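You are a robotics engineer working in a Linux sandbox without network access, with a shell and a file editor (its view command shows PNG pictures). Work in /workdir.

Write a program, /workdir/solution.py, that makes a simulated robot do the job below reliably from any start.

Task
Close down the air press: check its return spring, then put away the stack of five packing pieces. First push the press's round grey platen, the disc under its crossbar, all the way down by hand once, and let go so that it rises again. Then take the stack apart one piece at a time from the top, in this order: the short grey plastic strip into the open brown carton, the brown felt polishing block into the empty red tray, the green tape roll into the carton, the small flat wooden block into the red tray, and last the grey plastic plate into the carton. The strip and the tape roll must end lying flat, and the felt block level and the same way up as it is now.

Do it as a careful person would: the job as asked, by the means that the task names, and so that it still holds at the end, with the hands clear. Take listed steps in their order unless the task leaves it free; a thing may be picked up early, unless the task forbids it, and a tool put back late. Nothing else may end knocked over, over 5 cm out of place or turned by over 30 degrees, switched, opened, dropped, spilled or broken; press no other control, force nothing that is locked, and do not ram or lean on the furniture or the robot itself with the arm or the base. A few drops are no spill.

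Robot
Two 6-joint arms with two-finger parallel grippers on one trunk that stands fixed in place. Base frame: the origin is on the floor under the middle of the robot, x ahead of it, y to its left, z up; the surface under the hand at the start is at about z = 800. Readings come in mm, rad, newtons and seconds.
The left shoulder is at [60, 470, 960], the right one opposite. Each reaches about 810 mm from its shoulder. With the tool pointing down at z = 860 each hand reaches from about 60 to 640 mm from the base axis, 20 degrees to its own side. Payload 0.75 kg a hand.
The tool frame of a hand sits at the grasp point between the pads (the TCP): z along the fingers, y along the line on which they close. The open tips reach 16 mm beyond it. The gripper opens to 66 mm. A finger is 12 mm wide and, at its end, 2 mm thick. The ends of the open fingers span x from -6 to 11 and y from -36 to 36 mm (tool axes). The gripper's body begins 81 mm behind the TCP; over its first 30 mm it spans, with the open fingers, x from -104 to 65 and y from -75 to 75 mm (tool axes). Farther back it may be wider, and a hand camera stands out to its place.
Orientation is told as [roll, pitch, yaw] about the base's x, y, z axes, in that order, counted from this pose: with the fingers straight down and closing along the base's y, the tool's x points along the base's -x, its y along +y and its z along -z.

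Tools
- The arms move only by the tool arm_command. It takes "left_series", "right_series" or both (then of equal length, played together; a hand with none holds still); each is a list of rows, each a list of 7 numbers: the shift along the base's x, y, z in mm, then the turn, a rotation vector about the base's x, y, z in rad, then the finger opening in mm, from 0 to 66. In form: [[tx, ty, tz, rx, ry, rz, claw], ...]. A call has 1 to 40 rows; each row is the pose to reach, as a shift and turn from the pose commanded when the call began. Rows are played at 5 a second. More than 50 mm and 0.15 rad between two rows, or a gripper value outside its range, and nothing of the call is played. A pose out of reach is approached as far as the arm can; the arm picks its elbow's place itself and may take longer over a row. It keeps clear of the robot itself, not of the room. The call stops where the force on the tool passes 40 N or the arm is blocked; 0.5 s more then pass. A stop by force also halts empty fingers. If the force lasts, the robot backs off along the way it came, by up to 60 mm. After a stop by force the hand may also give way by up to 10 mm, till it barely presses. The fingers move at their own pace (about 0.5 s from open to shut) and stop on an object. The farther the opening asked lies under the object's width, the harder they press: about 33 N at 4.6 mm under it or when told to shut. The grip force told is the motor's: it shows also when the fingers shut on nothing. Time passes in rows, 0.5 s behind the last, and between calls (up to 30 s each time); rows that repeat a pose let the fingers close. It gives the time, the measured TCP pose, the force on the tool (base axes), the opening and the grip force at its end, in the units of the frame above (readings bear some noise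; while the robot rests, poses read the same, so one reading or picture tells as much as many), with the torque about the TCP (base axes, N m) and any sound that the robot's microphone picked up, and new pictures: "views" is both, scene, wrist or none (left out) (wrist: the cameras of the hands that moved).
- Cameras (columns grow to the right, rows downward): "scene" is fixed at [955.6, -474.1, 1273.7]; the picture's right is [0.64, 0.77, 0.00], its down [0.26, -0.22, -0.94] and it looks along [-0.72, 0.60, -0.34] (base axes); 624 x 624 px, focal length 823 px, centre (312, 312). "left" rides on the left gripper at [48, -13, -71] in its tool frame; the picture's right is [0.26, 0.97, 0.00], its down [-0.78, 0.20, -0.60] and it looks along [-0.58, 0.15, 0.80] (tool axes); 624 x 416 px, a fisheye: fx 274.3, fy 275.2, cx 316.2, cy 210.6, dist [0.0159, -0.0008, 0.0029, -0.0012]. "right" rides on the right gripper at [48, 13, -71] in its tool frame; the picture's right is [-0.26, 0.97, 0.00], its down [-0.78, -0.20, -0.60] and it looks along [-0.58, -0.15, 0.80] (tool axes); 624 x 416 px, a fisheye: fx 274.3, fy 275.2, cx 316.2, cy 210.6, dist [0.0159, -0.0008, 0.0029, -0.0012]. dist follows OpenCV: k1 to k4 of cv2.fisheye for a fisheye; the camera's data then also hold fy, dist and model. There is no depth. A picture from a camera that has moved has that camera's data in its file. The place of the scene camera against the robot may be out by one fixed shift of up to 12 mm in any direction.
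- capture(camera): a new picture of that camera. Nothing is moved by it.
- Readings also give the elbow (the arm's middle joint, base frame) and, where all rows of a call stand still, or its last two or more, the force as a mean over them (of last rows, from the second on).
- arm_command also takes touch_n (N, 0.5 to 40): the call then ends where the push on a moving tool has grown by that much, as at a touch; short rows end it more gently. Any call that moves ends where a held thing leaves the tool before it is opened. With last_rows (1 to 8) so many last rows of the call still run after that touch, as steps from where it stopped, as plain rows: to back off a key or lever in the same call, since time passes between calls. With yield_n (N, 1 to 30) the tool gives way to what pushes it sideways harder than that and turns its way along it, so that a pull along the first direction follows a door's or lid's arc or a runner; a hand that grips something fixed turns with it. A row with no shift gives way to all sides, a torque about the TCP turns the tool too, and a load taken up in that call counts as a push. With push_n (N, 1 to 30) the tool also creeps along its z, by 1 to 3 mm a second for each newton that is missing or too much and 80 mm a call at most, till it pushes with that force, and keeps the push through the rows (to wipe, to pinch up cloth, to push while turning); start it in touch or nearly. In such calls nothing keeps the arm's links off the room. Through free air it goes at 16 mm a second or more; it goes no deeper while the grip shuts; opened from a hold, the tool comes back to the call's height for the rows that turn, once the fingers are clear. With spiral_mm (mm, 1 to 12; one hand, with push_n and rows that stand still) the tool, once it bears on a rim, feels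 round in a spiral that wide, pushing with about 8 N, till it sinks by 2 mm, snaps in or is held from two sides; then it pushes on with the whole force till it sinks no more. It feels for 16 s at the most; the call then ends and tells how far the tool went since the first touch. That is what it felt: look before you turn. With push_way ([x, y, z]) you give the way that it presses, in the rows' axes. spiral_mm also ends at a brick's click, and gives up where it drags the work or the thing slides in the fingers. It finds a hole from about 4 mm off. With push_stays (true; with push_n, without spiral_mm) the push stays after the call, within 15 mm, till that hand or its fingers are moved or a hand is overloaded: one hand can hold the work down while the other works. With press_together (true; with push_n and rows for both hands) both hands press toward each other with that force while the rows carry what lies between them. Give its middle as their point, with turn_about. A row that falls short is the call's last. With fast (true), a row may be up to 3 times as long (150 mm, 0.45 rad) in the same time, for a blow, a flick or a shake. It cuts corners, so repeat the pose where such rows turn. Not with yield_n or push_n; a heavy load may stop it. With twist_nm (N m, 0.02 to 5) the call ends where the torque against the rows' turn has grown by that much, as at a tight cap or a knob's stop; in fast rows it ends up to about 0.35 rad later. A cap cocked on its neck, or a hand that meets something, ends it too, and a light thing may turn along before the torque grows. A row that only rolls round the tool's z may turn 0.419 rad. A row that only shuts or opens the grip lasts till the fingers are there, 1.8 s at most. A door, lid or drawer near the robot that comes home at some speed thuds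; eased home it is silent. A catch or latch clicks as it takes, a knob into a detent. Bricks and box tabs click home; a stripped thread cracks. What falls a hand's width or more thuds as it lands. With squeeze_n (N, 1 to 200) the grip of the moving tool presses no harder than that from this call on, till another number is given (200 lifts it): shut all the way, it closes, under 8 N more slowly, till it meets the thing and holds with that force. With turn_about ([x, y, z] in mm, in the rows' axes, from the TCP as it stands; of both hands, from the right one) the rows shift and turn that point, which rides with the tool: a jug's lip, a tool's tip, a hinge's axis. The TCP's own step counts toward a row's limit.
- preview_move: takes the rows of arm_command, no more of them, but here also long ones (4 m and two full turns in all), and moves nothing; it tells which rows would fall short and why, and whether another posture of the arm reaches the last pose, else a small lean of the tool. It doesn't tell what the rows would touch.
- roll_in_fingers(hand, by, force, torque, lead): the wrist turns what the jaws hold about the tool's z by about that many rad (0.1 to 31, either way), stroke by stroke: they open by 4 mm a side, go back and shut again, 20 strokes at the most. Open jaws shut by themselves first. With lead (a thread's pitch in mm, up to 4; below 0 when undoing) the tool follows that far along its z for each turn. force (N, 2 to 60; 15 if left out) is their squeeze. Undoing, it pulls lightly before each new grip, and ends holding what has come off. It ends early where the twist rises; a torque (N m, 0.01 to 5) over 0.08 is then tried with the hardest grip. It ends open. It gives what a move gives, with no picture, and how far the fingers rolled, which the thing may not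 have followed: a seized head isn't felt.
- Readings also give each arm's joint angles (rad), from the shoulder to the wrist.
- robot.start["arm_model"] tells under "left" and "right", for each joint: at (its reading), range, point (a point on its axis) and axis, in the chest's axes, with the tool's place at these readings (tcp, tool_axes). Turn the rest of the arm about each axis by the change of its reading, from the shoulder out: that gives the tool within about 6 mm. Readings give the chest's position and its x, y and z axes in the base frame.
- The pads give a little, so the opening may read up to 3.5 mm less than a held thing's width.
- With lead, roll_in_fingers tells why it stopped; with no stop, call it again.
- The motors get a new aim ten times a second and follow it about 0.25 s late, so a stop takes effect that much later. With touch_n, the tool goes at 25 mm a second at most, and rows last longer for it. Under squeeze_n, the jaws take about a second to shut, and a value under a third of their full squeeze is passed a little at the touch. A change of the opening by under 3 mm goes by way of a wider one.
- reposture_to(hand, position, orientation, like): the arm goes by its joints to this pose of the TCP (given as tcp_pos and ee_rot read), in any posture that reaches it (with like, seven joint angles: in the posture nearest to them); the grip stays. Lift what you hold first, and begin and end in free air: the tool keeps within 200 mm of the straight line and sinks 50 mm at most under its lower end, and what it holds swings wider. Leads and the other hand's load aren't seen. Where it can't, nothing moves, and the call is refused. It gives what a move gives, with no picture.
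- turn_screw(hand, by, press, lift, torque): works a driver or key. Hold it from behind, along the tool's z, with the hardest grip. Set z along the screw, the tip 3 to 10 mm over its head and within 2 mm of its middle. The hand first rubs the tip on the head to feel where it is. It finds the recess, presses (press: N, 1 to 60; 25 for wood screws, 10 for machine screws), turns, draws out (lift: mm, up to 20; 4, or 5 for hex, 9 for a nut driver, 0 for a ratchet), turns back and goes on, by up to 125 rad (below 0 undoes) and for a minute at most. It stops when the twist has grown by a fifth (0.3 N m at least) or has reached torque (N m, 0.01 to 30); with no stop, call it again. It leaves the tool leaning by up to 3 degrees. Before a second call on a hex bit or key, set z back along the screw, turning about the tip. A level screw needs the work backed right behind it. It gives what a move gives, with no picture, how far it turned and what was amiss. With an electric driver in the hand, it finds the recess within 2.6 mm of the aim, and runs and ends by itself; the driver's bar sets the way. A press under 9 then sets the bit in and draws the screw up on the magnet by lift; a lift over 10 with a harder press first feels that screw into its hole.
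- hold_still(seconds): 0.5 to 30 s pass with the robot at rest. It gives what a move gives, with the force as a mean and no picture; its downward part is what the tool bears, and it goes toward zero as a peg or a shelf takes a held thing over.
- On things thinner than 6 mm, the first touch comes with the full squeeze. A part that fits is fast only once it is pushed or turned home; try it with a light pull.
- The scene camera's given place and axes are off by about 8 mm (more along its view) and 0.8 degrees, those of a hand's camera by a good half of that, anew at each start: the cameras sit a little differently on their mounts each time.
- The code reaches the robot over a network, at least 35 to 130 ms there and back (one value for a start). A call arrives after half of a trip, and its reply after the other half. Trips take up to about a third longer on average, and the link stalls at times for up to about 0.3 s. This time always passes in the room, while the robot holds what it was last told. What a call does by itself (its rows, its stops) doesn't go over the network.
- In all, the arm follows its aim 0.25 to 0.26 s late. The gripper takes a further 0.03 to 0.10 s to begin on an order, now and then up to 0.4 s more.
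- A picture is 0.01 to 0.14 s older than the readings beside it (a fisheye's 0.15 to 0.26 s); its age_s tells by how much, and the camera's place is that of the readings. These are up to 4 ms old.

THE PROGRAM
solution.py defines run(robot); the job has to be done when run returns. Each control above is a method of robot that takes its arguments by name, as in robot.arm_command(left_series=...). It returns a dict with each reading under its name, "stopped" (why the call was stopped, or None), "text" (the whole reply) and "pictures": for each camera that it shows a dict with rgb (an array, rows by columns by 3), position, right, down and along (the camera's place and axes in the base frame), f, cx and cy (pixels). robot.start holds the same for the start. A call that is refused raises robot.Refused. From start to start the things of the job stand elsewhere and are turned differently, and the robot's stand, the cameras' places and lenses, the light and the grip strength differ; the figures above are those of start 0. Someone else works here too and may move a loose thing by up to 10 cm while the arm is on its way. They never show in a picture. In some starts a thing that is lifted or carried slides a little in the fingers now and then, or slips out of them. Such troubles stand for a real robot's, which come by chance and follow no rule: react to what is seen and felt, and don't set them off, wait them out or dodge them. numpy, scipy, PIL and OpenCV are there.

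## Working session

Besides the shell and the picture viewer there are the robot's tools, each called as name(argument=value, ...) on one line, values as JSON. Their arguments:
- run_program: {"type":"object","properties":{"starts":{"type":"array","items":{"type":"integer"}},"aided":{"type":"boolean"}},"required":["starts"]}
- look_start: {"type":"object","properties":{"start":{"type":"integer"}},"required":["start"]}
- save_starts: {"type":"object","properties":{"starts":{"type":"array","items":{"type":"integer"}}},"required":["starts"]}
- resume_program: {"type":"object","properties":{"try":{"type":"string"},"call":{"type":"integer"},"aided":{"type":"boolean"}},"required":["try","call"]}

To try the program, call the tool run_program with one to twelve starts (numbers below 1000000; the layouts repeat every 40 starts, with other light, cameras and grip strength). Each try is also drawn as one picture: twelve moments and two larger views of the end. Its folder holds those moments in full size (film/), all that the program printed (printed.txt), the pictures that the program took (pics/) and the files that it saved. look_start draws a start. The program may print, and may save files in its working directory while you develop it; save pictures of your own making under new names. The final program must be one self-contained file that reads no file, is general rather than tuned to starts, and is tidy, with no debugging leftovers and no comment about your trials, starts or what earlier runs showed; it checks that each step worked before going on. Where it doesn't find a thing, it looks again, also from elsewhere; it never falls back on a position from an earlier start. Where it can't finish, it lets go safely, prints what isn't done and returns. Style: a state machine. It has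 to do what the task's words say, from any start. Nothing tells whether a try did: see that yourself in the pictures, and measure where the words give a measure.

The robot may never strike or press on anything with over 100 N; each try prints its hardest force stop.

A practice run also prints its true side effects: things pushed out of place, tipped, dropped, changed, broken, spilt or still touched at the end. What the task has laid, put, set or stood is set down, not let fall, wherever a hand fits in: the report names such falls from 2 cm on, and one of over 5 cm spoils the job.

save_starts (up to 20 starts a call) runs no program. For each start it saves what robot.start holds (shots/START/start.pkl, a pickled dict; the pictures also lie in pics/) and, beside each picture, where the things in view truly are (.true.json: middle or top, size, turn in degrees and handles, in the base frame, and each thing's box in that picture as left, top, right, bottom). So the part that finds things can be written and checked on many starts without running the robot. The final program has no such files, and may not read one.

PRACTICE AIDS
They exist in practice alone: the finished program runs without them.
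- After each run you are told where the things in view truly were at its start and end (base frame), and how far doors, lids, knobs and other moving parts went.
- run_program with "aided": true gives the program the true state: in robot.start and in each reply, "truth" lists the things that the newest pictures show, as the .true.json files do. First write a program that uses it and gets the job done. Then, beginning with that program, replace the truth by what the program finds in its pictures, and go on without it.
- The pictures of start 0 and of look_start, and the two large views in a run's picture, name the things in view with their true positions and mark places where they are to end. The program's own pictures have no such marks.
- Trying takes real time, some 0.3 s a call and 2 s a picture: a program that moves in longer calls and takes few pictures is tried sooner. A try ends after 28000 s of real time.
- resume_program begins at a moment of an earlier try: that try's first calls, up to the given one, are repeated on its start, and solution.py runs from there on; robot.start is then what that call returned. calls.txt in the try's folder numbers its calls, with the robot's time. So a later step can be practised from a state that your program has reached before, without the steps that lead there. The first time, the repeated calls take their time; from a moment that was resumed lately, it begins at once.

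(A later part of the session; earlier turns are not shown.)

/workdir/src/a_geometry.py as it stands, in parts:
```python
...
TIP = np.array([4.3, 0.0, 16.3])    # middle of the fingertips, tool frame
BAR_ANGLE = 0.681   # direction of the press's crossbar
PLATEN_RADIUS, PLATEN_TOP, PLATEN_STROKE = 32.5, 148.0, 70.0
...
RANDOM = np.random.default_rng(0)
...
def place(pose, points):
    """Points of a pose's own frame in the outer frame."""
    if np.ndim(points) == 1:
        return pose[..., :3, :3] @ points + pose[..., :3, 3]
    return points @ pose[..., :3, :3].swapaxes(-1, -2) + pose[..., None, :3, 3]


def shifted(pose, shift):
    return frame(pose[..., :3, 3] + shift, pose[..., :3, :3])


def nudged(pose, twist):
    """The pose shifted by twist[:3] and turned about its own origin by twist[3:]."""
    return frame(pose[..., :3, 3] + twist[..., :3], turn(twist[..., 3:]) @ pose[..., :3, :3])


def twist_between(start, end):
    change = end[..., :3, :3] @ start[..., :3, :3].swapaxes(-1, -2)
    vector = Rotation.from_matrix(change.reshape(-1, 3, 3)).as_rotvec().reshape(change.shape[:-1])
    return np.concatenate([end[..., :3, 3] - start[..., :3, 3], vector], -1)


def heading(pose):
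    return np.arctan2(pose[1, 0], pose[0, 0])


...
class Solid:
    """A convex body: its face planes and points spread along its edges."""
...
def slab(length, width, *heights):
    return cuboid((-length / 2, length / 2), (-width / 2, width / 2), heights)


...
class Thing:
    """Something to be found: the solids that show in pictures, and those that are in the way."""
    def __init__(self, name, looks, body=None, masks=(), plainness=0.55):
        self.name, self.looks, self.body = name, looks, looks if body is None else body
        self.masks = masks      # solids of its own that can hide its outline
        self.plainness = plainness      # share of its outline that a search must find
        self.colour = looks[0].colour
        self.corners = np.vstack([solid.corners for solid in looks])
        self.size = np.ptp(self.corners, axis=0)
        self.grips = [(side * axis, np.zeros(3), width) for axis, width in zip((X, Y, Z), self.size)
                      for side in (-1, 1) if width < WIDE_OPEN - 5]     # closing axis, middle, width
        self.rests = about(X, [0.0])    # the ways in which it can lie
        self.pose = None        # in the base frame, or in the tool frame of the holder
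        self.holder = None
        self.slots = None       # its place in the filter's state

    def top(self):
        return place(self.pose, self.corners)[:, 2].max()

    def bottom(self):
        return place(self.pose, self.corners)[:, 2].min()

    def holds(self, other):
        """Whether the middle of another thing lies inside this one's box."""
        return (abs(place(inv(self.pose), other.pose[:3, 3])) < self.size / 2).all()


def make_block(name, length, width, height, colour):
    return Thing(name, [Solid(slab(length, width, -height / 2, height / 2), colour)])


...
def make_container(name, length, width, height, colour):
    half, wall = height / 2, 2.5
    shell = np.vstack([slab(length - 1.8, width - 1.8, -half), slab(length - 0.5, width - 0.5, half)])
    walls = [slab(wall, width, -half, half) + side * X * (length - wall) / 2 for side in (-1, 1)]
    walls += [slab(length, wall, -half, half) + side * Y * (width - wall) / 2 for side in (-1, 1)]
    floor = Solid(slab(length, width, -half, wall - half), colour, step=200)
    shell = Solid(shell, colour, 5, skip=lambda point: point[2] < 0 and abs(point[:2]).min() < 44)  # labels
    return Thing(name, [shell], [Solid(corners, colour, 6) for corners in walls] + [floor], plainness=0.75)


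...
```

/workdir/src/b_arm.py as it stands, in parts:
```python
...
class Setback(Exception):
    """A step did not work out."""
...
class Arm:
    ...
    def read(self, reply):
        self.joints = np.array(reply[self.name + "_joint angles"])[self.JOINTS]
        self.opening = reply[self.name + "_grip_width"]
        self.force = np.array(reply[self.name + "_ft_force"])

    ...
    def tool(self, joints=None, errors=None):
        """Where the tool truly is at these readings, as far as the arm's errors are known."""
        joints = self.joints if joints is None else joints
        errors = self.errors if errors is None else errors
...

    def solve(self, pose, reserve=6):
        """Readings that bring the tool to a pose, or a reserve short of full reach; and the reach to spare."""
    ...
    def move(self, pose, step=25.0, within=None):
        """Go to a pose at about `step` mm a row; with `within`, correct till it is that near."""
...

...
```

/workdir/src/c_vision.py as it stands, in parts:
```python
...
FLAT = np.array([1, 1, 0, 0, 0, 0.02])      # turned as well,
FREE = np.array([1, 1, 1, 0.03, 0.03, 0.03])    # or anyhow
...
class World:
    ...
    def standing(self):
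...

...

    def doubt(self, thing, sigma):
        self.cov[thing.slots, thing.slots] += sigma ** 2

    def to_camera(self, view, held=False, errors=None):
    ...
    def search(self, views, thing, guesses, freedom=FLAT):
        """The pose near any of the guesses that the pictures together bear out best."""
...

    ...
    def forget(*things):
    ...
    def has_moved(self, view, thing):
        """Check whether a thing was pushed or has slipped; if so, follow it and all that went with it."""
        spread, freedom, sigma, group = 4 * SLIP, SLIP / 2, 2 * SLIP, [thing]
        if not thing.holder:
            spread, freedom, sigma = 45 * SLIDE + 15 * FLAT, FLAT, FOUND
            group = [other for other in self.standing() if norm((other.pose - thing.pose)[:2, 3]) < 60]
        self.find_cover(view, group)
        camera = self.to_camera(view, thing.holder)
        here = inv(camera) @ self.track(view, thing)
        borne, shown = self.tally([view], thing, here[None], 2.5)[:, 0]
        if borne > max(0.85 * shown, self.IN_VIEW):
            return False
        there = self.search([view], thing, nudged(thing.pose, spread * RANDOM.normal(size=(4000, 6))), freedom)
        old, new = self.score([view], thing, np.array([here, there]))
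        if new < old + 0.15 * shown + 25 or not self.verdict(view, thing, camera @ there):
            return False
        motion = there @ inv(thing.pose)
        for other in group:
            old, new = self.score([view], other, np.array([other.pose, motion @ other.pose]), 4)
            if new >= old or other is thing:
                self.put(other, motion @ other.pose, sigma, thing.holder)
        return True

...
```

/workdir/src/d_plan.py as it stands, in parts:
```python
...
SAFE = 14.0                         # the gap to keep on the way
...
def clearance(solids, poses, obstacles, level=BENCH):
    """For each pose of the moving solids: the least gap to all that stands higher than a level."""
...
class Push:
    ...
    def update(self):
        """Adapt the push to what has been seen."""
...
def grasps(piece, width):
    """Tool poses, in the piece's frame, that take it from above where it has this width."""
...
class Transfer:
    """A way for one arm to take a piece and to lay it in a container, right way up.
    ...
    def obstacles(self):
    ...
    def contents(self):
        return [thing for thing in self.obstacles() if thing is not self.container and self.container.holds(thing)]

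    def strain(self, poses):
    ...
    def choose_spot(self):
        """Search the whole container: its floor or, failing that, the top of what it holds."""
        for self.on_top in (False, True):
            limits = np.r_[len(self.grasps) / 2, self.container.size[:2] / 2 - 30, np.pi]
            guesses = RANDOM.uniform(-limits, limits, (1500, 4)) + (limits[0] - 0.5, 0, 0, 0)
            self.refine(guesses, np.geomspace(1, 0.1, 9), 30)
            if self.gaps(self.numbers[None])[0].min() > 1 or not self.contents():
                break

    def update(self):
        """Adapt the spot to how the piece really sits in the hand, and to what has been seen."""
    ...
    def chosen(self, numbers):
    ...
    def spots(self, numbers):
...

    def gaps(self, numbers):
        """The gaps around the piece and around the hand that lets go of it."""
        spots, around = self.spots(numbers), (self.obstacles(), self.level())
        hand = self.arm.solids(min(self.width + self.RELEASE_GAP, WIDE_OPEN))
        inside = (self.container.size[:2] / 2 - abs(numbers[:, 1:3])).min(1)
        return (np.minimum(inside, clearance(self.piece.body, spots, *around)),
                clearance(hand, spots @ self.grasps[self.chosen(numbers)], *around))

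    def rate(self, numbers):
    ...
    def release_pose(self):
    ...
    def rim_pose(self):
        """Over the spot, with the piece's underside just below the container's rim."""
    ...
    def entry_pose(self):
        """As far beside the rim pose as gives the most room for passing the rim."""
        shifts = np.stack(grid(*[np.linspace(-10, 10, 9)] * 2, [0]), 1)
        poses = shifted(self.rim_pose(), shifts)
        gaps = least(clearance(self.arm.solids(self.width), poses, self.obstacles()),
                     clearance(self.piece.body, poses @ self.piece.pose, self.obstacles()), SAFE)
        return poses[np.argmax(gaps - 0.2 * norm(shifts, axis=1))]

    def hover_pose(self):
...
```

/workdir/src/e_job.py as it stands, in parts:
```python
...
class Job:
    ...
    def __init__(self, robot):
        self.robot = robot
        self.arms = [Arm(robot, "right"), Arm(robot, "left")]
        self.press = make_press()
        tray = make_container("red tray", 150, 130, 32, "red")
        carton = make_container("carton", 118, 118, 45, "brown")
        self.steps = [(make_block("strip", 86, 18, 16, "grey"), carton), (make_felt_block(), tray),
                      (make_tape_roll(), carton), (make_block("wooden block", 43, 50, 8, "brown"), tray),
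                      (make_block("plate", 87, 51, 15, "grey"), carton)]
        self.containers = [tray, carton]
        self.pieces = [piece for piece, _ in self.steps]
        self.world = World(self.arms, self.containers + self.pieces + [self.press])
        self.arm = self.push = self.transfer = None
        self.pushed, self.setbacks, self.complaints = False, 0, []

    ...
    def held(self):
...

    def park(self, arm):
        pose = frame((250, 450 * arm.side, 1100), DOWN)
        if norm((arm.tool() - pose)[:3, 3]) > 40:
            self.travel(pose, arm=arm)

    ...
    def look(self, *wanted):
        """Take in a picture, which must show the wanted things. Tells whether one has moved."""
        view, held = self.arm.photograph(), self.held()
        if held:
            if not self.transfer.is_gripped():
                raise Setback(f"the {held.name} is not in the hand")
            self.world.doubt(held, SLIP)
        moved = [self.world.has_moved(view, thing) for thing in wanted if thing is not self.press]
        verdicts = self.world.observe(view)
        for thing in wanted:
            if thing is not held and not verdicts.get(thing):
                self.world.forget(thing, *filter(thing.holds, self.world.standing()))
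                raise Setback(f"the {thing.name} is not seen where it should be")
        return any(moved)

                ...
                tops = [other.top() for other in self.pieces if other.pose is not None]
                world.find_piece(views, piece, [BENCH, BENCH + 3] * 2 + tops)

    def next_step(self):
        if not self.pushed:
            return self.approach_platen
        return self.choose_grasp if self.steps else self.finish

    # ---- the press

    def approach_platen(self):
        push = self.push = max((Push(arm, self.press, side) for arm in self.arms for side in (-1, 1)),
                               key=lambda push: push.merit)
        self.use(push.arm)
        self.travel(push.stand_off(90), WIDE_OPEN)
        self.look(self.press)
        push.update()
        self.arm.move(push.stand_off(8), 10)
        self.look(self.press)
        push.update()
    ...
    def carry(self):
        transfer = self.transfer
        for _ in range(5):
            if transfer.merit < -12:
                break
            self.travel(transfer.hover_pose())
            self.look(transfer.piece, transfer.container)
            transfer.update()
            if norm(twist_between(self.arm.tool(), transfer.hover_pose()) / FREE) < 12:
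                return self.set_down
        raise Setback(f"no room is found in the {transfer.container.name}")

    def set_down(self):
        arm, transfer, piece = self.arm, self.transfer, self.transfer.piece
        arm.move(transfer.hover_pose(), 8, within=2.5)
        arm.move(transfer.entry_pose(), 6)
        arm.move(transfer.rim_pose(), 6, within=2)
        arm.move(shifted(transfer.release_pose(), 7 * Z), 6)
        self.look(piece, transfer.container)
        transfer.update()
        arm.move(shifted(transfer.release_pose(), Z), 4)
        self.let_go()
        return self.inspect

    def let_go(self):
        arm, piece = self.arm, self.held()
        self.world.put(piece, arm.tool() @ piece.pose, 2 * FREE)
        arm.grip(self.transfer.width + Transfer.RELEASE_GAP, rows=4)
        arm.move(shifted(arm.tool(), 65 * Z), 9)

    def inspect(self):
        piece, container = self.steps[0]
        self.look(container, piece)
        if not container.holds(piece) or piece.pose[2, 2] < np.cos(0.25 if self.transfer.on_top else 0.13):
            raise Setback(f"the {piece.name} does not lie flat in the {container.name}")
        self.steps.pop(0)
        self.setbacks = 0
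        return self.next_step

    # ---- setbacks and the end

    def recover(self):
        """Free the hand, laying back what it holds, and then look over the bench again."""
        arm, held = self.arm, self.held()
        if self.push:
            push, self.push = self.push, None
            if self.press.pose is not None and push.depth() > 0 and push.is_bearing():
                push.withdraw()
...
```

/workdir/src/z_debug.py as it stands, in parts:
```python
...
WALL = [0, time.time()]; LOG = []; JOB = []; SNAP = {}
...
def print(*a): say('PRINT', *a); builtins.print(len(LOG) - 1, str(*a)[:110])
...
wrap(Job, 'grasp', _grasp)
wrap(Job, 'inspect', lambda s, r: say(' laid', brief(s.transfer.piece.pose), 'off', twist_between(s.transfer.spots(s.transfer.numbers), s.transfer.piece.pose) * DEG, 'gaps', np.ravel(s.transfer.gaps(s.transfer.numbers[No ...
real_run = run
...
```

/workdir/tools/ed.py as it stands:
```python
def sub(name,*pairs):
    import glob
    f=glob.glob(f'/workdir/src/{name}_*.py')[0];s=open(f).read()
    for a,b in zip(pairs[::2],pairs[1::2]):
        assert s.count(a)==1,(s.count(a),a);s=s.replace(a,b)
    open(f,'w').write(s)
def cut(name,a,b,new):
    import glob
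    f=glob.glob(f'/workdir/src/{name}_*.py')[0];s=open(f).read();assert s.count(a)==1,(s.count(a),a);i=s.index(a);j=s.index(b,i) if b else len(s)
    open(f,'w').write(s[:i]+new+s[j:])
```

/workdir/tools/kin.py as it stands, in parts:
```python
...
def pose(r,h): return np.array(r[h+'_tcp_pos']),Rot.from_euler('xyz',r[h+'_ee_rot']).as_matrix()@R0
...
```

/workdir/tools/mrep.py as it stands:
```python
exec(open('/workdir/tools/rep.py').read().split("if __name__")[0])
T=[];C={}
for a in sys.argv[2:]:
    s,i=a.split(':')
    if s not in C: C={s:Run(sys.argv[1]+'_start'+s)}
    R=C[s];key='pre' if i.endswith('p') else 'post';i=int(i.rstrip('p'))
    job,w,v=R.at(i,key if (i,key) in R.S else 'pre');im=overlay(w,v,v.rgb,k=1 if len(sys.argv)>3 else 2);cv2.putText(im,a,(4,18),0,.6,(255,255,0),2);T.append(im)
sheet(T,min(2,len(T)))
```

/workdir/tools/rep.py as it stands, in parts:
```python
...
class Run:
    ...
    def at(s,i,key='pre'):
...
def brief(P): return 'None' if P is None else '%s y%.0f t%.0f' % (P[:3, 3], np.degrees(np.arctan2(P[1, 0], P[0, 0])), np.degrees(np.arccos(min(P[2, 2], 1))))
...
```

View /workdir/tmp/a.png

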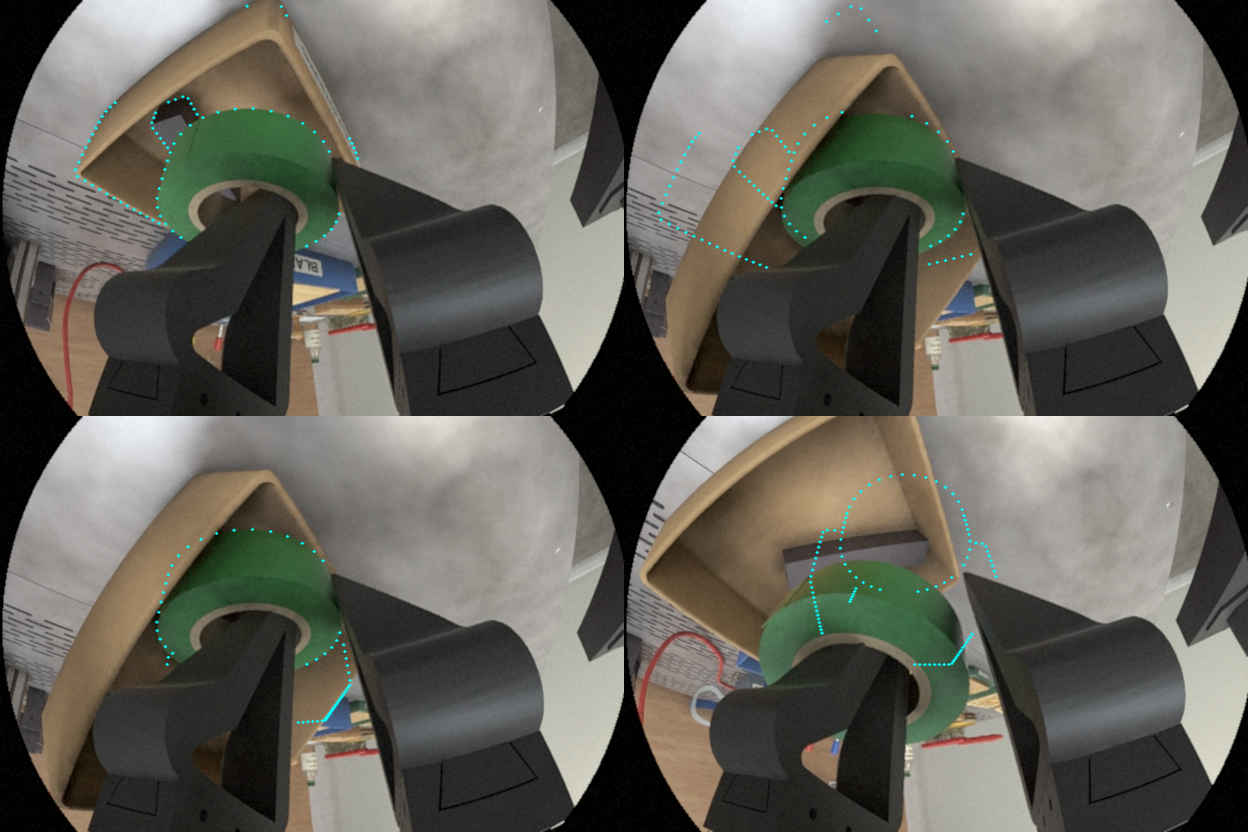

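```bash
cd /workdir && cat > tools/t32.py <<'E'
exec(open('/workdir/tools/rep.py').read().split("if __name__")[0])
R=Run(sys.argv[1]);h=int(sys.argv[2]);job,w,v=R.at(h,'post');a=v.arm;p=job.held();c=job.steps[0][1]
t=Transfer.__new__(Transfer);t.world,t.arm,t.width,t.piece,t.container,t.follower=w,a,12,p,c,None
t.grasps,t.costs=inv(p.pose)[None],np.zeros(1)
P=inv(c.pose)@a.tool()@p.pose;print('now',brief(P))
t.on_top=False;t.numbers=np.array([0,*P[:2,3],heading(P)]);t.merit=0;t.update()
for k in range(2):
  print(t.merit,t.numbers,t.gaps(t.numbers[None]))
  for f in (t.release_pose,t.rim_pose,t.entry_pose,t.hover_pose): print(f.__name__,brief(f()@p.pose),a.solve(f())[1],np.degrees(a.solve(f())[0]))
  t.choose_spot()
for i in range(h,h+10): a.read(R.L[i]);print(i,np.degrees(a.joints),np.array(R.L[i]['args'][a.name+'_series'])[-1,:3],a.solve(a.tool())[1])
E
python tools/t32.py 041_start14 92
```

```text
now [26.1 19.6 47.4] y20 t3
2.04798905606629 [-0.4 34.  20.4  0.5] (array([2.1]), array([7.9]))
release_pose [410.1  49.2 812.2] y-169 t0 48.467122854241666 [ 57.1  50.8  57.8   5.8  49.2 -13.8]
rim_pose [410.1  49.2 848.6] y-169 t0 44.35505485251315 [ 57.   48.1  55.8   5.3  53.9 -13.1]
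entry_pose [420.1  44.2 848.6] y-169 t0 42.9250021025955 [ 55.9  48.4  55.1   5.8  54.4 -14.4]
hover_pose [420.1  44.2 871.6] y-169 t0 39.140600145828785 [ 55.9  47.1  53.1   5.5  57.6 -13.9]
2.3483549909732293 [ 0.1 38.  18.8  0.7] (array([2.8]), array([4.5]))
release_pose [406.9  52.  812.2] y-158 t0 47.24563058927117 [ 56.1  51.1  57.2  10.4  51.2 -27.1]
rim_pose [406.9  52.  848.6] y-158 t0 43.14250310648049 [ 56.1  48.4  55.2   9.8  55.8 -25.9]
entry_pose [416.9  42.  848.6] y-158 t0 45.55856762537576 [ 54.7  47.7  56.4  10.4  55.6 -27.7]
hover_pose [416.9  42.  871.6] y-158 t0 41.75646892946031 [ 54.7  46.4  54.5  10.   58.8 -26.9]
92 [57.  45.7 56.7  2.9 51.9 -2.1] [0. 0. 0.] 46.1981003546457
93 [57.3 47.  53.5  0.9 56.6 -1.1] [ 1.6 -0.4  5.5] 39.85342834244216
94 [57.4 48.1 54.8  0.9 53.8 -1.1] [ -1.9  -1.4 -28.8] 42.29341958747568
95 [58.6 48.9 53.4  0.1 54.1  0.7] [-8.5 12.5  2.4] 39.6349966936632
96 [58.9 49.  53.3  0.3 53.9  1.1] [-2.8  0.2 -5.1] 39.41713028741037
97 [59.7 49.6 53.5  0.6 54.3  0.8] [ -2.4  -6.2 -11.4] 39.85342834244227
98 [58.7 49.3 54.   0.3 54.   0.5] [12.5 -0.3 28.9] 40.73280298410873
99 [58.7 49.3 53.8 -0.4 54.1  1. ] [-1.1  5.3  8.8] 40.401978965068
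100 [58.7 49.3 53.4  0.  54.3  0.9] [-1.8  2.3  2.1] 39.6349966936632
101 [58.8 49.6 55.   0.6 49.9  0.5] [ -5.3  -5.1 -62.6] 42.74437665262394
```

```bash
cd /workdir && python tools/mrep.py 041 43:99 43:103 59:111p 59:115p; sed -n '/PLAN tape/,/Setback/p' runs/041_start59/notes.txt | head -12 | cut -c1-170; python tools/t31.py 041_start59 $(grep -A6 'PLAN tape' runs/041_start59/notes.txt | grep look | sed -n 4p | cut -d' ' -f1) 115
```

```text
89 PLAN tape roll right w12 m1.1 [ 467.1 -159.4  845.2] y-15 t17
91  look re:257/274 ca:218/229 st:159/159 fe:73/104 ta:343/344 pl:213/292 pr:80/87
93  look re:250/266 ca:221/227 st:139/139 fe:48/70 ta:341/345 pl:262/333 pr:107/110
100  grasp w13.3 miss [1.1 0.8 0.1]
102  look re:243/260 ca:222/235 st:148/148 ta:307/308 wo:144/159 pl:295/340 [-0.8  2.9  0.5  0.3 -0.2 -0.1]
104  look ca:379/427 st:80/93 ta:307/308 [-0.7  3.1  0.   0.6  0.   0.3]
111 MOVED carton [482.    3.2 822.4] y-41 t0
111  look ca:443/472 st:117/117 ta:151/159 [-1.2  3.  -0.5  1.   1.7 -0.3]
115 MOVED carton [451.4  24.  822.4] y-43 t0
115  look ca:414/453 ta!23/264
115 PRINT Setback in 'inspect': the tape roll is not seen where it should be
128 PLAN tape roll left w12 m0.9 [417.   11.2 825.1] y-94 t17
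red t [ 376.5 -320.7  816. ] y-168 t1; carto [496.5  -5.6 822.4] y-35 t0; strip [513.9 -19.4 810.8] y-145 t3; felt  [ 349.2 -312.4  822. ] y69 t2; woode [ 461.3 -182.3  819. ] y-89 t0; plate [ 459.8 -183.8  807.5] y-90 t0; press [ 752.7 -197.   800. ] y-0 t0; 
104 2 [468.1 -10.3 870.4] y-5 t1 F [-14. -19.  -1.] w13.3 gaps ['ca16.0/18.4', 'st30.0/30.0']
105 3 [468.   -9.6 869.6] y-5 t0 F [24. 26. -0.] w13.3 gaps ['ca15.2/17.3', 'st30.0/30.0']
106 3 [467.9 -12.1 870.7] y-5 t0 F [24. 24. -1.] w13.3 gaps ['ca16.3/17.5', 'st30.0/30.0']
107 6 [466.8 -12.5 848.9] y-5 t0 F [5. 5. 6.] w13.3 gaps ['ca2.6/5.4', 'st17.3/30.0']
108 5 [458.8  -2.5 847.3] y-5 t0 F [-19. -24.  -0.] w13.3 gaps ['ca-6.9/0.8', 'st16.3/30.0']
109 3 [457.2  -1.7 847.9] y-5 t0 F [10. 10. -7.] w13.3 gaps ['ca-6.4/2.5', 'st16.6/30.0']
110 7 [458.9   2.1 828.2] y-5 t1 F [ 9.  9. 12.] w13.4 gaps ['ca1.1/2.5', 'st9.4/30.0']
111 2 [459.2   2.4 828.3] y-5 t1 F [ 7.  8. 12.] w13.4 gaps ['ca1.2/2.4', 'st9.5/30.0']
112 27 [456.6   7.6 827.4] y-21 t4 F [17. 10. 20.] w13.4 gaps ['ca-0.6/-0.2', 'st14.5/30.0']
113 6 [443.3  12.2 811.7] y-21 t2 F [11. 14. 11.] w21.3 gaps ['ca-1.0/-6.2', 'st26.0/30.0']
114 10 [437.8   9.9 863.9] y-21 t1 F [-0. -3. -9.] w21.1 gaps ['ca9.3/13.6', 'st30.0/30.0']
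115 2 [437.9  10.1 864.3] y-21 t1 F [ 1. -1. -9.] w21.1 gaps ['ca9.6/14.0', 'st30.0/30.0']
```

View /workdir/tmp/a.png

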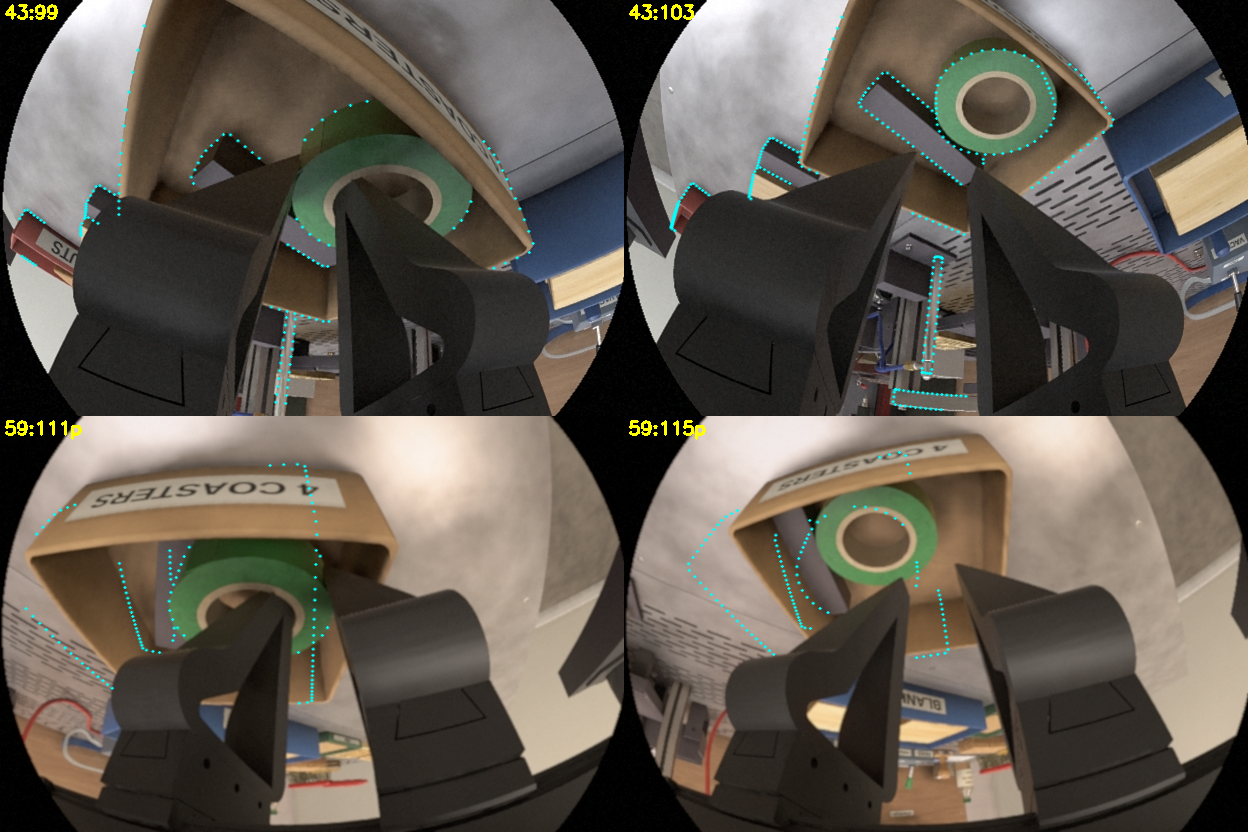

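```bash
cd /workdir && sed -n '/PLAN plate/,/laid/p' runs/041_start15/notes.txt | head -12 | cut -c1-170; python tools/t31.py 041_start15 $(grep -A6 'PLAN plate' runs/041_start15/notes.txt | grep look | sed -n 4p | cut -d' ' -f1) 158; sed -n '/PLAN plate/,/Setback/p' runs/041_start43/notes.txt | head -12 | cut -c1-170;python tools/t31.py 041_start43 $(grep -A6 'PLAN plate' runs/041_start43/notes.txt | grep look | sed -n 4p | cut -d' ' -f1) 254;  python tools/mrep.py 041 15:154p 15:158p 43:250p 43:254
```

```text
135 PLAN plate left w51 m5.2 [362.4 -77.6 821.6] y-90 t26
137  look re:138/158 ca:125/133 fe:105/114 pl:426/477 pr:210/234
142  look re:152/160 ca:198/214 fe:96/98 pl:511/556 pr:160/201
144  grasp w50.2 miss [-0.4  1.1 -2. ]
146  look re:129/137 ca:202/226 fe:94/95 pl:443/532 pr:188/206 [ 0.1 -0.2 -0.1  0.4 -0.4 -0.2]
148  look ca:403/406 st:161/168 pl:514/576 pr:62/120 [ 0.4 -0.2  0.   0.3  0.  -0.1]
154 MOVED carton [394.7  72.5 822.5] y136 t0
154  look ca:567/590 st:107/159 pl:477/535 pr!41/85 [ 0.3 -0.2  0.1  0.1  0.  -0. ]
158 MOVED carton [401.8  79.5 822.5] y137 t0
158  look ca:513/514 st:94/104 ta:47/62 pl:351/384 pr:180/235
158  laid [411.6  79.6 830. ] y-161 t0 off [-7.4 -6.2 -1.3 -0.  -0.4 -0.4] gaps [ 6.4 12.3] t410
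red t [ 331.6 -278.   816. ] y-2 t0; carto [387.9  66.5 822.5] y135 t0; strip [369.1  78.3 811.9] y67 t0; felt  [ 357.8 -292.8  820.6] y-125 t1; tape  [416.7  67.4 813.9] y129 t1; woode [ 304.1 -270.8  806. ] y-124 t2; press [653.4 -92.  800. ] y0 t0; 
148 2 [392.3  60.  873.7] y-161 t1 F [0. 1. 3.] w50.2 gaps ['ca19.9/26.0', 'st30.0/30.0', 'ta30.0/30.0']
149 4 [393.5  61.9 865.8] y-162 t0 F [ 10. -21.  -2.] w50.2 gaps ['ca13.1/24.2', 'st30.0/30.0', 'ta30.0/30.0']
150 3 [395.2  61.5 870.2] y-162 t0 F [ -2.   1. -10.] w50.2 gaps ['ca17.5/23.3', 'st30.0/30.0', 'ta30.0/30.0']
151 6 [395.5  62.3 846.4] y-161 t0 F [ 1. -4.  5.] w50.2 gaps ['ca3.3/18.5', 'st18.9/16.3', 'ta15.2/13.7']
152 5 [403.2  71.4 845.7] y-162 t0 F [ 10. -19.  -5.] w50.2 gaps ['ca-5.1/19.1', 'st18.1/15.9', 'ta14.4/13.1']
153 4 [403.   72.2 838.8] y-162 t0 F [ 1. -4.  5.] w50.2 gaps ['ca-1.3/16.4', 'st11.3/10.3', 'ta7.3/8.4']
154 2 [403.1  72.  838.8] y-162 t0 F [ 0. -4.  5.] w50.2 gaps ['ca-1.3/16.5', 'st11.4/10.3', 'ta7.4/8.2']
155 6 [411.8  78.4 831.3] y-161 t0 F [ 2. -5.  4.] w50.2 gaps ['ca3.3/11.8', 'st3.6/9.0', 'ta0.2/1.5']
156 6 [413.   81.5 830.4] y-161 t0 F [-3.  2.  4.] w60.4 gaps ['ca0.1/7.5', 'st2.8/6.0', 'ta-0.8/0.4']
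157 10 [414.6  80.1 898.1] y-161 t1 F [ -1.   1. -10.] w60.4 gaps ['ca30.0/30.0', 'st30.0/30.0', 'ta30.0/30.0']
158 2 [414.6  80.1 898.1] y-161 t1 F [-0.  0. -8.] w60.4 gaps ['ca30.0/30.0', 'st30.0/30.0', 'ta30.0/30.0']
234 PLAN plate left w51 m7.1 [406.7 -76.3 821.8] y-90 t34
236  look re:159/177 fe:89/89 pl:435/466 pr:176/223
239  look re:134/175 fe:88/88 pl:495/536 pr:142/187
241  grasp w50.2 miss [-1.4  0.6 -2.1]
243  look re:55/74 fe:65/66 pl:497/547 pr:147/169 [ 0.1 -1.2  0.2 -0.   0.  -0.8]
245  look ca:244/300 st!8/70 ta:60/119 pl:534/599 pr:286/313 [ 0.2 -1.2  0.2 -0.   0.  -0.8]
250 MOVED carton [440.2 187.4 822.5] y-172 t0
250  look ca:249/327 ta:72/94 pl:501/580 pr:344/382 [ 0.2 -1.2  0.2  0.   0.1 -0.8]
254 MOVED carton [463.   69.4 822.5] y-171 t0
254 MOVED plate [231.4  14.4 839. ] y91 t1
254  look re:52/63 ca:371/371 st!2/67 ta!12/114 pl:64/107 pr:410/449
254 PRINT Setback in 'inspect': the plate does not lie flat in the carton
red t [ 341.3 -268.4  816. ] y-16 t0; carto [462.   74.8 822.5] y-171 t0; strip [468.7  48.  811.4] y170 t0; felt  [ 369.6 -261.9  820.5] y114 t1; tape  [474.7  92.9 829.2] y-109 t5; woode [ 313.8 -276.9  807. ] y-68 t0; press [696.7 -94.6 800.1] y-0 t0; 
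245 2 [473.6  76.5 881.4] y99 t1 F [ 17. -13.  -4.] w50.2 gaps ['ca28.2/26.6', 'st30.0/30.0', 'ta30.0/30.0']
246 3 [470.1  78.4 880.1] y99 t0 F [ 15. -13.  -6.] w50.2 gaps ['ca27.5/28.3', 'st30.0/30.0', 'ta30.0/30.0']
247 7 [469.1  79.8 856.9] y99 t0 F [ 4. -2.  6.] w50.2 gaps ['ca9.2/18.8', 'st29.7/30.0', 'ta7.9/7.8']
248 3 [470.2  78.8 855.1] y99 t0 F [-10.   8.   4.] w50.2 gaps ['ca10.2/17.2', 'st28.1/29.1', 'ta6.0/6.0']
249 3 [470.6  78.8 854.5] y99 t0 F [-15.  12.   1.] w50.2 gaps ['ca10.3/16.6', 'st27.4/28.5', 'ta5.4/5.5']
250 2 [470.6  78.8 854.5] y99 t0 F [-14.  10.   1.] w50.2 gaps ['ca10.3/16.6', 'st27.4/28.5', 'ta5.4/5.5']
251 30 [450.9 177.9 838.3] y97 t1 F [14. -6. -3.] w50.2 gaps ['ca0.0/30.0', 'st30.0/30.0', 'ta12.3/30.0']
252 6 [449.2 178.7 836.9] y97 t1 F [12. -6. -4.] w59.6 gaps ['ca1.0/30.0', 'st30.0/30.0', 'ta13.3/30.0']
253 10 [448.3 179.  899.3] y97 t0 F [ -1.   0. -10.] w59.6 gaps ['ca30.0/30.0', 'st30.0/30.0', 'ta30.0/30.0']
254 2 [448.9 178.7 900.4] y97 t1 F [  0.   1. -10.] w59.6 gaps ['ca30.0/30.0', 'st30.0/30.0', 'ta30.0/30.0']
```

View /workdir/tmp/a.png

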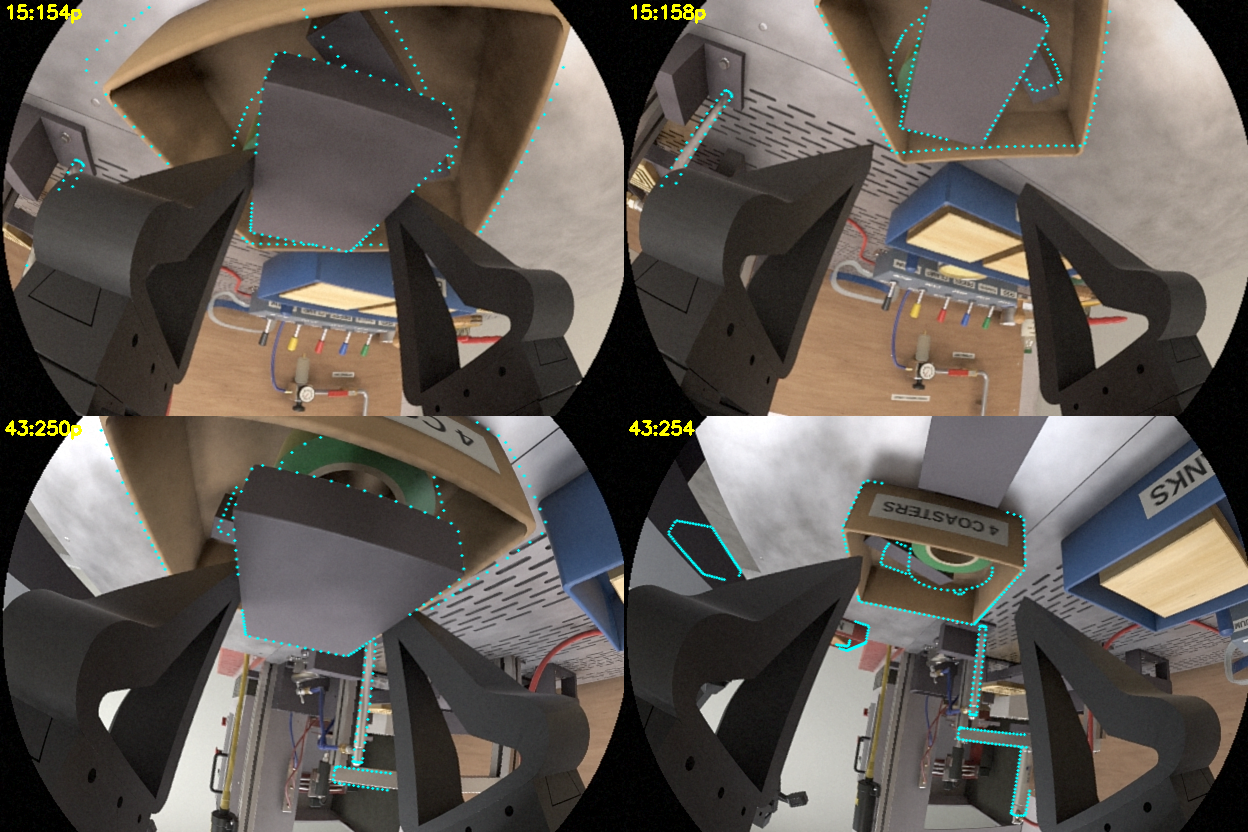

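```bash
cd /workdir && cat > tmp/e.py <<'E'
from ed import *
sub('a','''BAR_ANGLE = ''','''WALL = 2.5          # thickness of the containers' walls and floors
BAR_ANGLE = ''')
cut('a','    half, wall = height / 2, 2.5','    shell = Solid(shell','''    half = height / 2
    shell = np.vstack([slab(length - 1.8, width - 1.8, -half), slab(length - 0.5, width - 0.5, half)])
    walls = [slab(WALL, width, -half, half) + side * X * (length - WALL) / 2 for side in (-1, 1)]
    walls += [slab(length, WALL, -half, half) + side * Y * (width - WALL) / 2 for side in (-1, 1)]
    floor = Solid(slab(length, width, -half, WALL - half), colour, step=200)
''')
sub('a','''        self.pose = None        # in''','''        self.may_lean = False   # whether it may end up on top of others, not quite level
        self.pose = None        # in''',
'''def make_block(name, length, width, height, colour):
    return Thing(name, [Solid(slab(length, width, -height / 2, height / 2), colour)])
''','''def make_block(name, length, width, height, colour, may_lean=False):
    block = Thing(name, [Solid(slab(length, width, -height / 2, height / 2), colour)])
    block.may_lean = may_lean
    return block
''')
sub('c','''    def doubt(self, thing, sigma):
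        self.cov[thing.slots, thing.slots] += sigma ** 2
''','''    def contents(self, container):
        return [thing for thing in self.standing() if thing is not container and container.holds(thing)]

    def doubt(self, thing, sigma):
        """Allow that a thing has shifted a little, and with it what it contains."""
        group = [thing] + ([] if thing.holder else self.contents(thing))
        for one, other in itertools.product(group, group):
            self.cov[one.slots, other.slots] += sigma ** 2
''','''        there = self.search([view], thing, nudged(thing.pose, spread * RANDOM.normal(size=(4000, 6))), freedom)
''','''        steps = RANDOM.normal(size=(5000, 6)).clip(-2, 2) * RANDOM.choice([0.12, 1, 1, 1, 1], (5000, 1))
        there = self.search([view], thing, nudged(thing.pose, spread * steps), freedom)
''')
sub('d','''        return [thing for thing in self.obstacles() if thing is not self.container and self.container.holds(thing)]
''','''        return [thing for thing in self.world.contents(self.container) if thing is not self.piece]
''','''            if self.gaps(self.numbers[None])[0].min() > 1 or not self.contents():''',
'''            if self.gaps(self.numbers[None])[0].min() > 1 or not (self.contents() and self.piece.may_lean):''',
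'''        inside = (self.container.size[:2] / 2 - abs(numbers[:, 1:3])).min(1)
        return (np.minimum(inside, clearance(self.piece.body, spots, *around)),
                clearance(hand, spots @ self.grasps[self.chosen(numbers)], *around))
''','''        return (np.minimum(self.wall_gap(spots), clearance(self.piece.body, spots, self.contents(), self.level())),
                clearance(hand, spots @ self.grasps[self.chosen(numbers)], self.obstacles(), self.level()))
''','''        spots, around = self.spots(numbers), (self.obstacles(), self.level())
''','''        spots = self.spots(numbers)
''','''    def gaps(self, numbers):''','''    def wall_gap(self, spots):
        corners = place(inv(self.container.pose) @ spots, self.piece.corners)
        return (self.container.size / 2 - WALL - abs(corners))[..., :2].min((1, 2))

    def gaps(self, numbers):''',
'''                     clearance(self.piece.body, poses @ self.piece.pose, self.obstacles()), SAFE)''','''                     self.wall_gap(poses @ self.piece.pose), SAFE)''')
sub('e','''(make_block("plate", 87, 51, 15, "grey"), carton)''','''(make_block("plate", 87, 51, 15, "grey", may_lean=True), carton)''',
'self.world.forget(thing, *filter(thing.holds, self.world.standing()))','self.world.forget(thing, *self.world.contents(thing))')
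cut('e','    def next_step(self):','    # ---- the press','''    def next_step(self):
        if not self.pushed:
            return self.approach_platen
        if self.steps and self.is_laid(*self.steps[0]):
            self.steps.pop(0)
            self.setbacks = 0
        return self.choose_grasp if self.steps else self.finish

    @staticmethod
    def is_laid(piece, container):
        """Whether a piece lies well in a container. If it really leans, its middle is raised too."""
        raised = piece.pose[2, 3] - piece.size[2] / 2 - container.bottom() - WALL
        level = piece.pose[2, 2] > np.cos(0.4 if raised < 4 or piece.may_lean else 0.13)
        return level and container.holds(piece) and piece.top() < container.top() + 9

''')
cut('e','    def set_down(self):','    def let_go(self):','''    def set_down(self):
        arm, transfer = self.arm, self.transfer
        arm.move(transfer.hover_pose(), 8, within=2.5)
        arm.move(transfer.entry_pose(), 6)
        arm.move(transfer.rim_pose(), 6, within=2.5)
        arm.move(shifted(transfer.release_pose(), 7 * Z), 6)
        self.world.doubt(transfer.container, FLAT)
        self.look(transfer.piece)
        transfer.update()
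        if not self.is_near(shifted(transfer.release_pose(), 7 * Z)):
            self.setbacks += 1
            arm.move(shifted(arm.tool(), 50 * Z), 8)
            return self.carry if self.setbacks < self.PATIENCE else self.recover
        arm.move(shifted(transfer.release_pose(), Z), 4)
        self.let_go()
        return self.inspect

''')
cut('e','    def inspect(self):','    # ---- setbacks and the end','''    def inspect(self):
        piece, container = self.steps[0]
        self.world.doubt(container, 2 * FLAT)
        if self.look(container, piece) or not self.is_laid(piece, container):
            self.world.forget(piece, container, *self.world.contents(container))
            raise Setback(f"the {piece.name} does not seem to lie well in the {container.name}")
        return self.next_step

''')
sub('e','''            if norm(twist_between(self.arm.tool(), transfer.hover_pose()) / FREE) < 12:''','''            if self.is_near(transfer.hover_pose()):''',
'''    def park(self, arm):''','''    def is_near(self, pose):
        return norm(twist_between(self.arm.tool(), pose) / FREE) < 12

    def park(self, arm):''')
sub('z',"' laid', brief(s.transfer.piece.pose)","' laid', brief(s.transfer.piece.pose), 'cont', brief(s.transfer.container.pose)")
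E
PYTHONPATH=tools python tmp/e.py; cat tools/t24.py; sed -n '/ push /,/PLATEN/p' runs/041_start14/notes.txt | cut -c1-150;  sed -n '/ push /,/Setback/p' runs/041_start28/notes.txt | cut -c1-150
```

```text
exec(open('/workdir/tools/rep.py').read().split("if __name__")[0])
run,h,side,i0,i1=sys.argv[1],sys.argv[2],*map(int,sys.argv[3:6])
R=Run(run);job,w,v=R.at(max(i for i in R.pics if i<=max(i0,28)),'post');a=v.arm
L=pickle.load(open(f'runs/{sys.argv[6]}/log.pkl','rb')) if len(sys.argv)>6 else R.L
for i in range(i0,i1+1):
    r=L[i];a.read(r);T=a.tool();p=place(inv(job.press.pose)@T,TIP+side*Y*a.opening/2)@about(Z,BAR_ANGLE)
    P=a.forward(a.joints);wr=place(P,-a.hand*Z);tip=place(P,TIP+5*X+side*Y*a.opening/2)
    tw=1e3*np.array(r[h+'_ft_torque'])+np.cross(P[:3,3]-wr,a.force);tz=(tw+np.cross(wr-a.shoulder,a.force))[2]
    A=np.array([np.r_[np.cross(tip-wr,e),np.cross(tip-a.shoulder,e)[2]*.3] for e in np.eye(3)]).T
    f=np.linalg.lstsq(A,np.r_[tw,tz*.3],rcond=None)[0]
    g=sorted((round(float(clearance([hh],T[None],[types.SimpleNamespace(pose=job.press.pose,body=[b])],862).min()),1),k,j) for k,hh in enumerate(a.solids(66)) for j,b in enumerate(job.press.body))[:3]
    print(i,'d%.1f'%(153-p[2]),p[:2],'tipF',f.round(),'axial %.0f'%(tw@unit(tip-wr)),'X'*bool(r['stopped']),g,place(inv(T)@job.press.pose,np.array([-111,16,130.])).round())
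29 push right 3.2 [ -1.   -9.1  21.8 -31.4  17.1  16.7  49.6]
30  d-0.1 at -9,25 F21,17
31  d32.5 at -12,24 F-1,23
32  d32.6 at -11,25 F4,22
33  d68.6 at -12,25 F-4,25
34 SOUND heard: thud
34  d68.5 at -13,25 F8,29
35  d51.0 at -13,25 F9,10
36  d22.5 at -10,24 F-5,2
37  d-45.9 at -7,32 F28,-9
38 PLATEN down False
28 push right -5.6 [ -1.   -8.5  21.8 -31.4  53.4  18.5  35.5]
29  d-2.1 at -9,23 F0,13
30  d36.6 at -14,25 F-2,26
31  d34.7 at -10,26 F10,23
32 STOP stopped in row 8 (right hand): F at 40 N  8
32 SOUND heard: thud
33  d42.6 at -10,21 F8,26
34  d65.9 at -11,27 F-7,35
35 STOP stopped in row 2 (right hand): F at 42 N  2
36 STOP stopped in row 7 (right hand): F at 40 N  7
37 STOP stopped in row 3 (right hand): F at 40 N  3
38  d38.9 at -13,11 F2,22
39 STOP stopped in row 7 (right hand): F at 45 N  7
40 STOP stopped in row 4 (right hand): F at 40 N  7
41  d45.5 at -13,11 F-1,24
42  d67.0 at -13,28 F17,32
43 STOP stopped in row 2 (right hand): F at 46 N  2
44  d37.3 at -12,10 F5,19
45 STOP stopped in row 11 (right hand): F at 40 N  13
46 STOP stopped in row 12 (right hand): F at 40 N  12
47 STOP stopped in row 8 (right hand): F at 40 N  12
48 STOP stopped in row 12 (right hand): the arm was blocked (hand on something outside); the commanded pose is now the measured one 12
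49 STOP stopped in row 8 (right hand): F at 40 N  12
50 STOP stopped in row 10 (right hand): F at 40 N  12
51 STOP stopped in row 8 (right hand): F at 40 N  12
51 PRINT Setback in 'release_platen': the finger does not come off the platen
```

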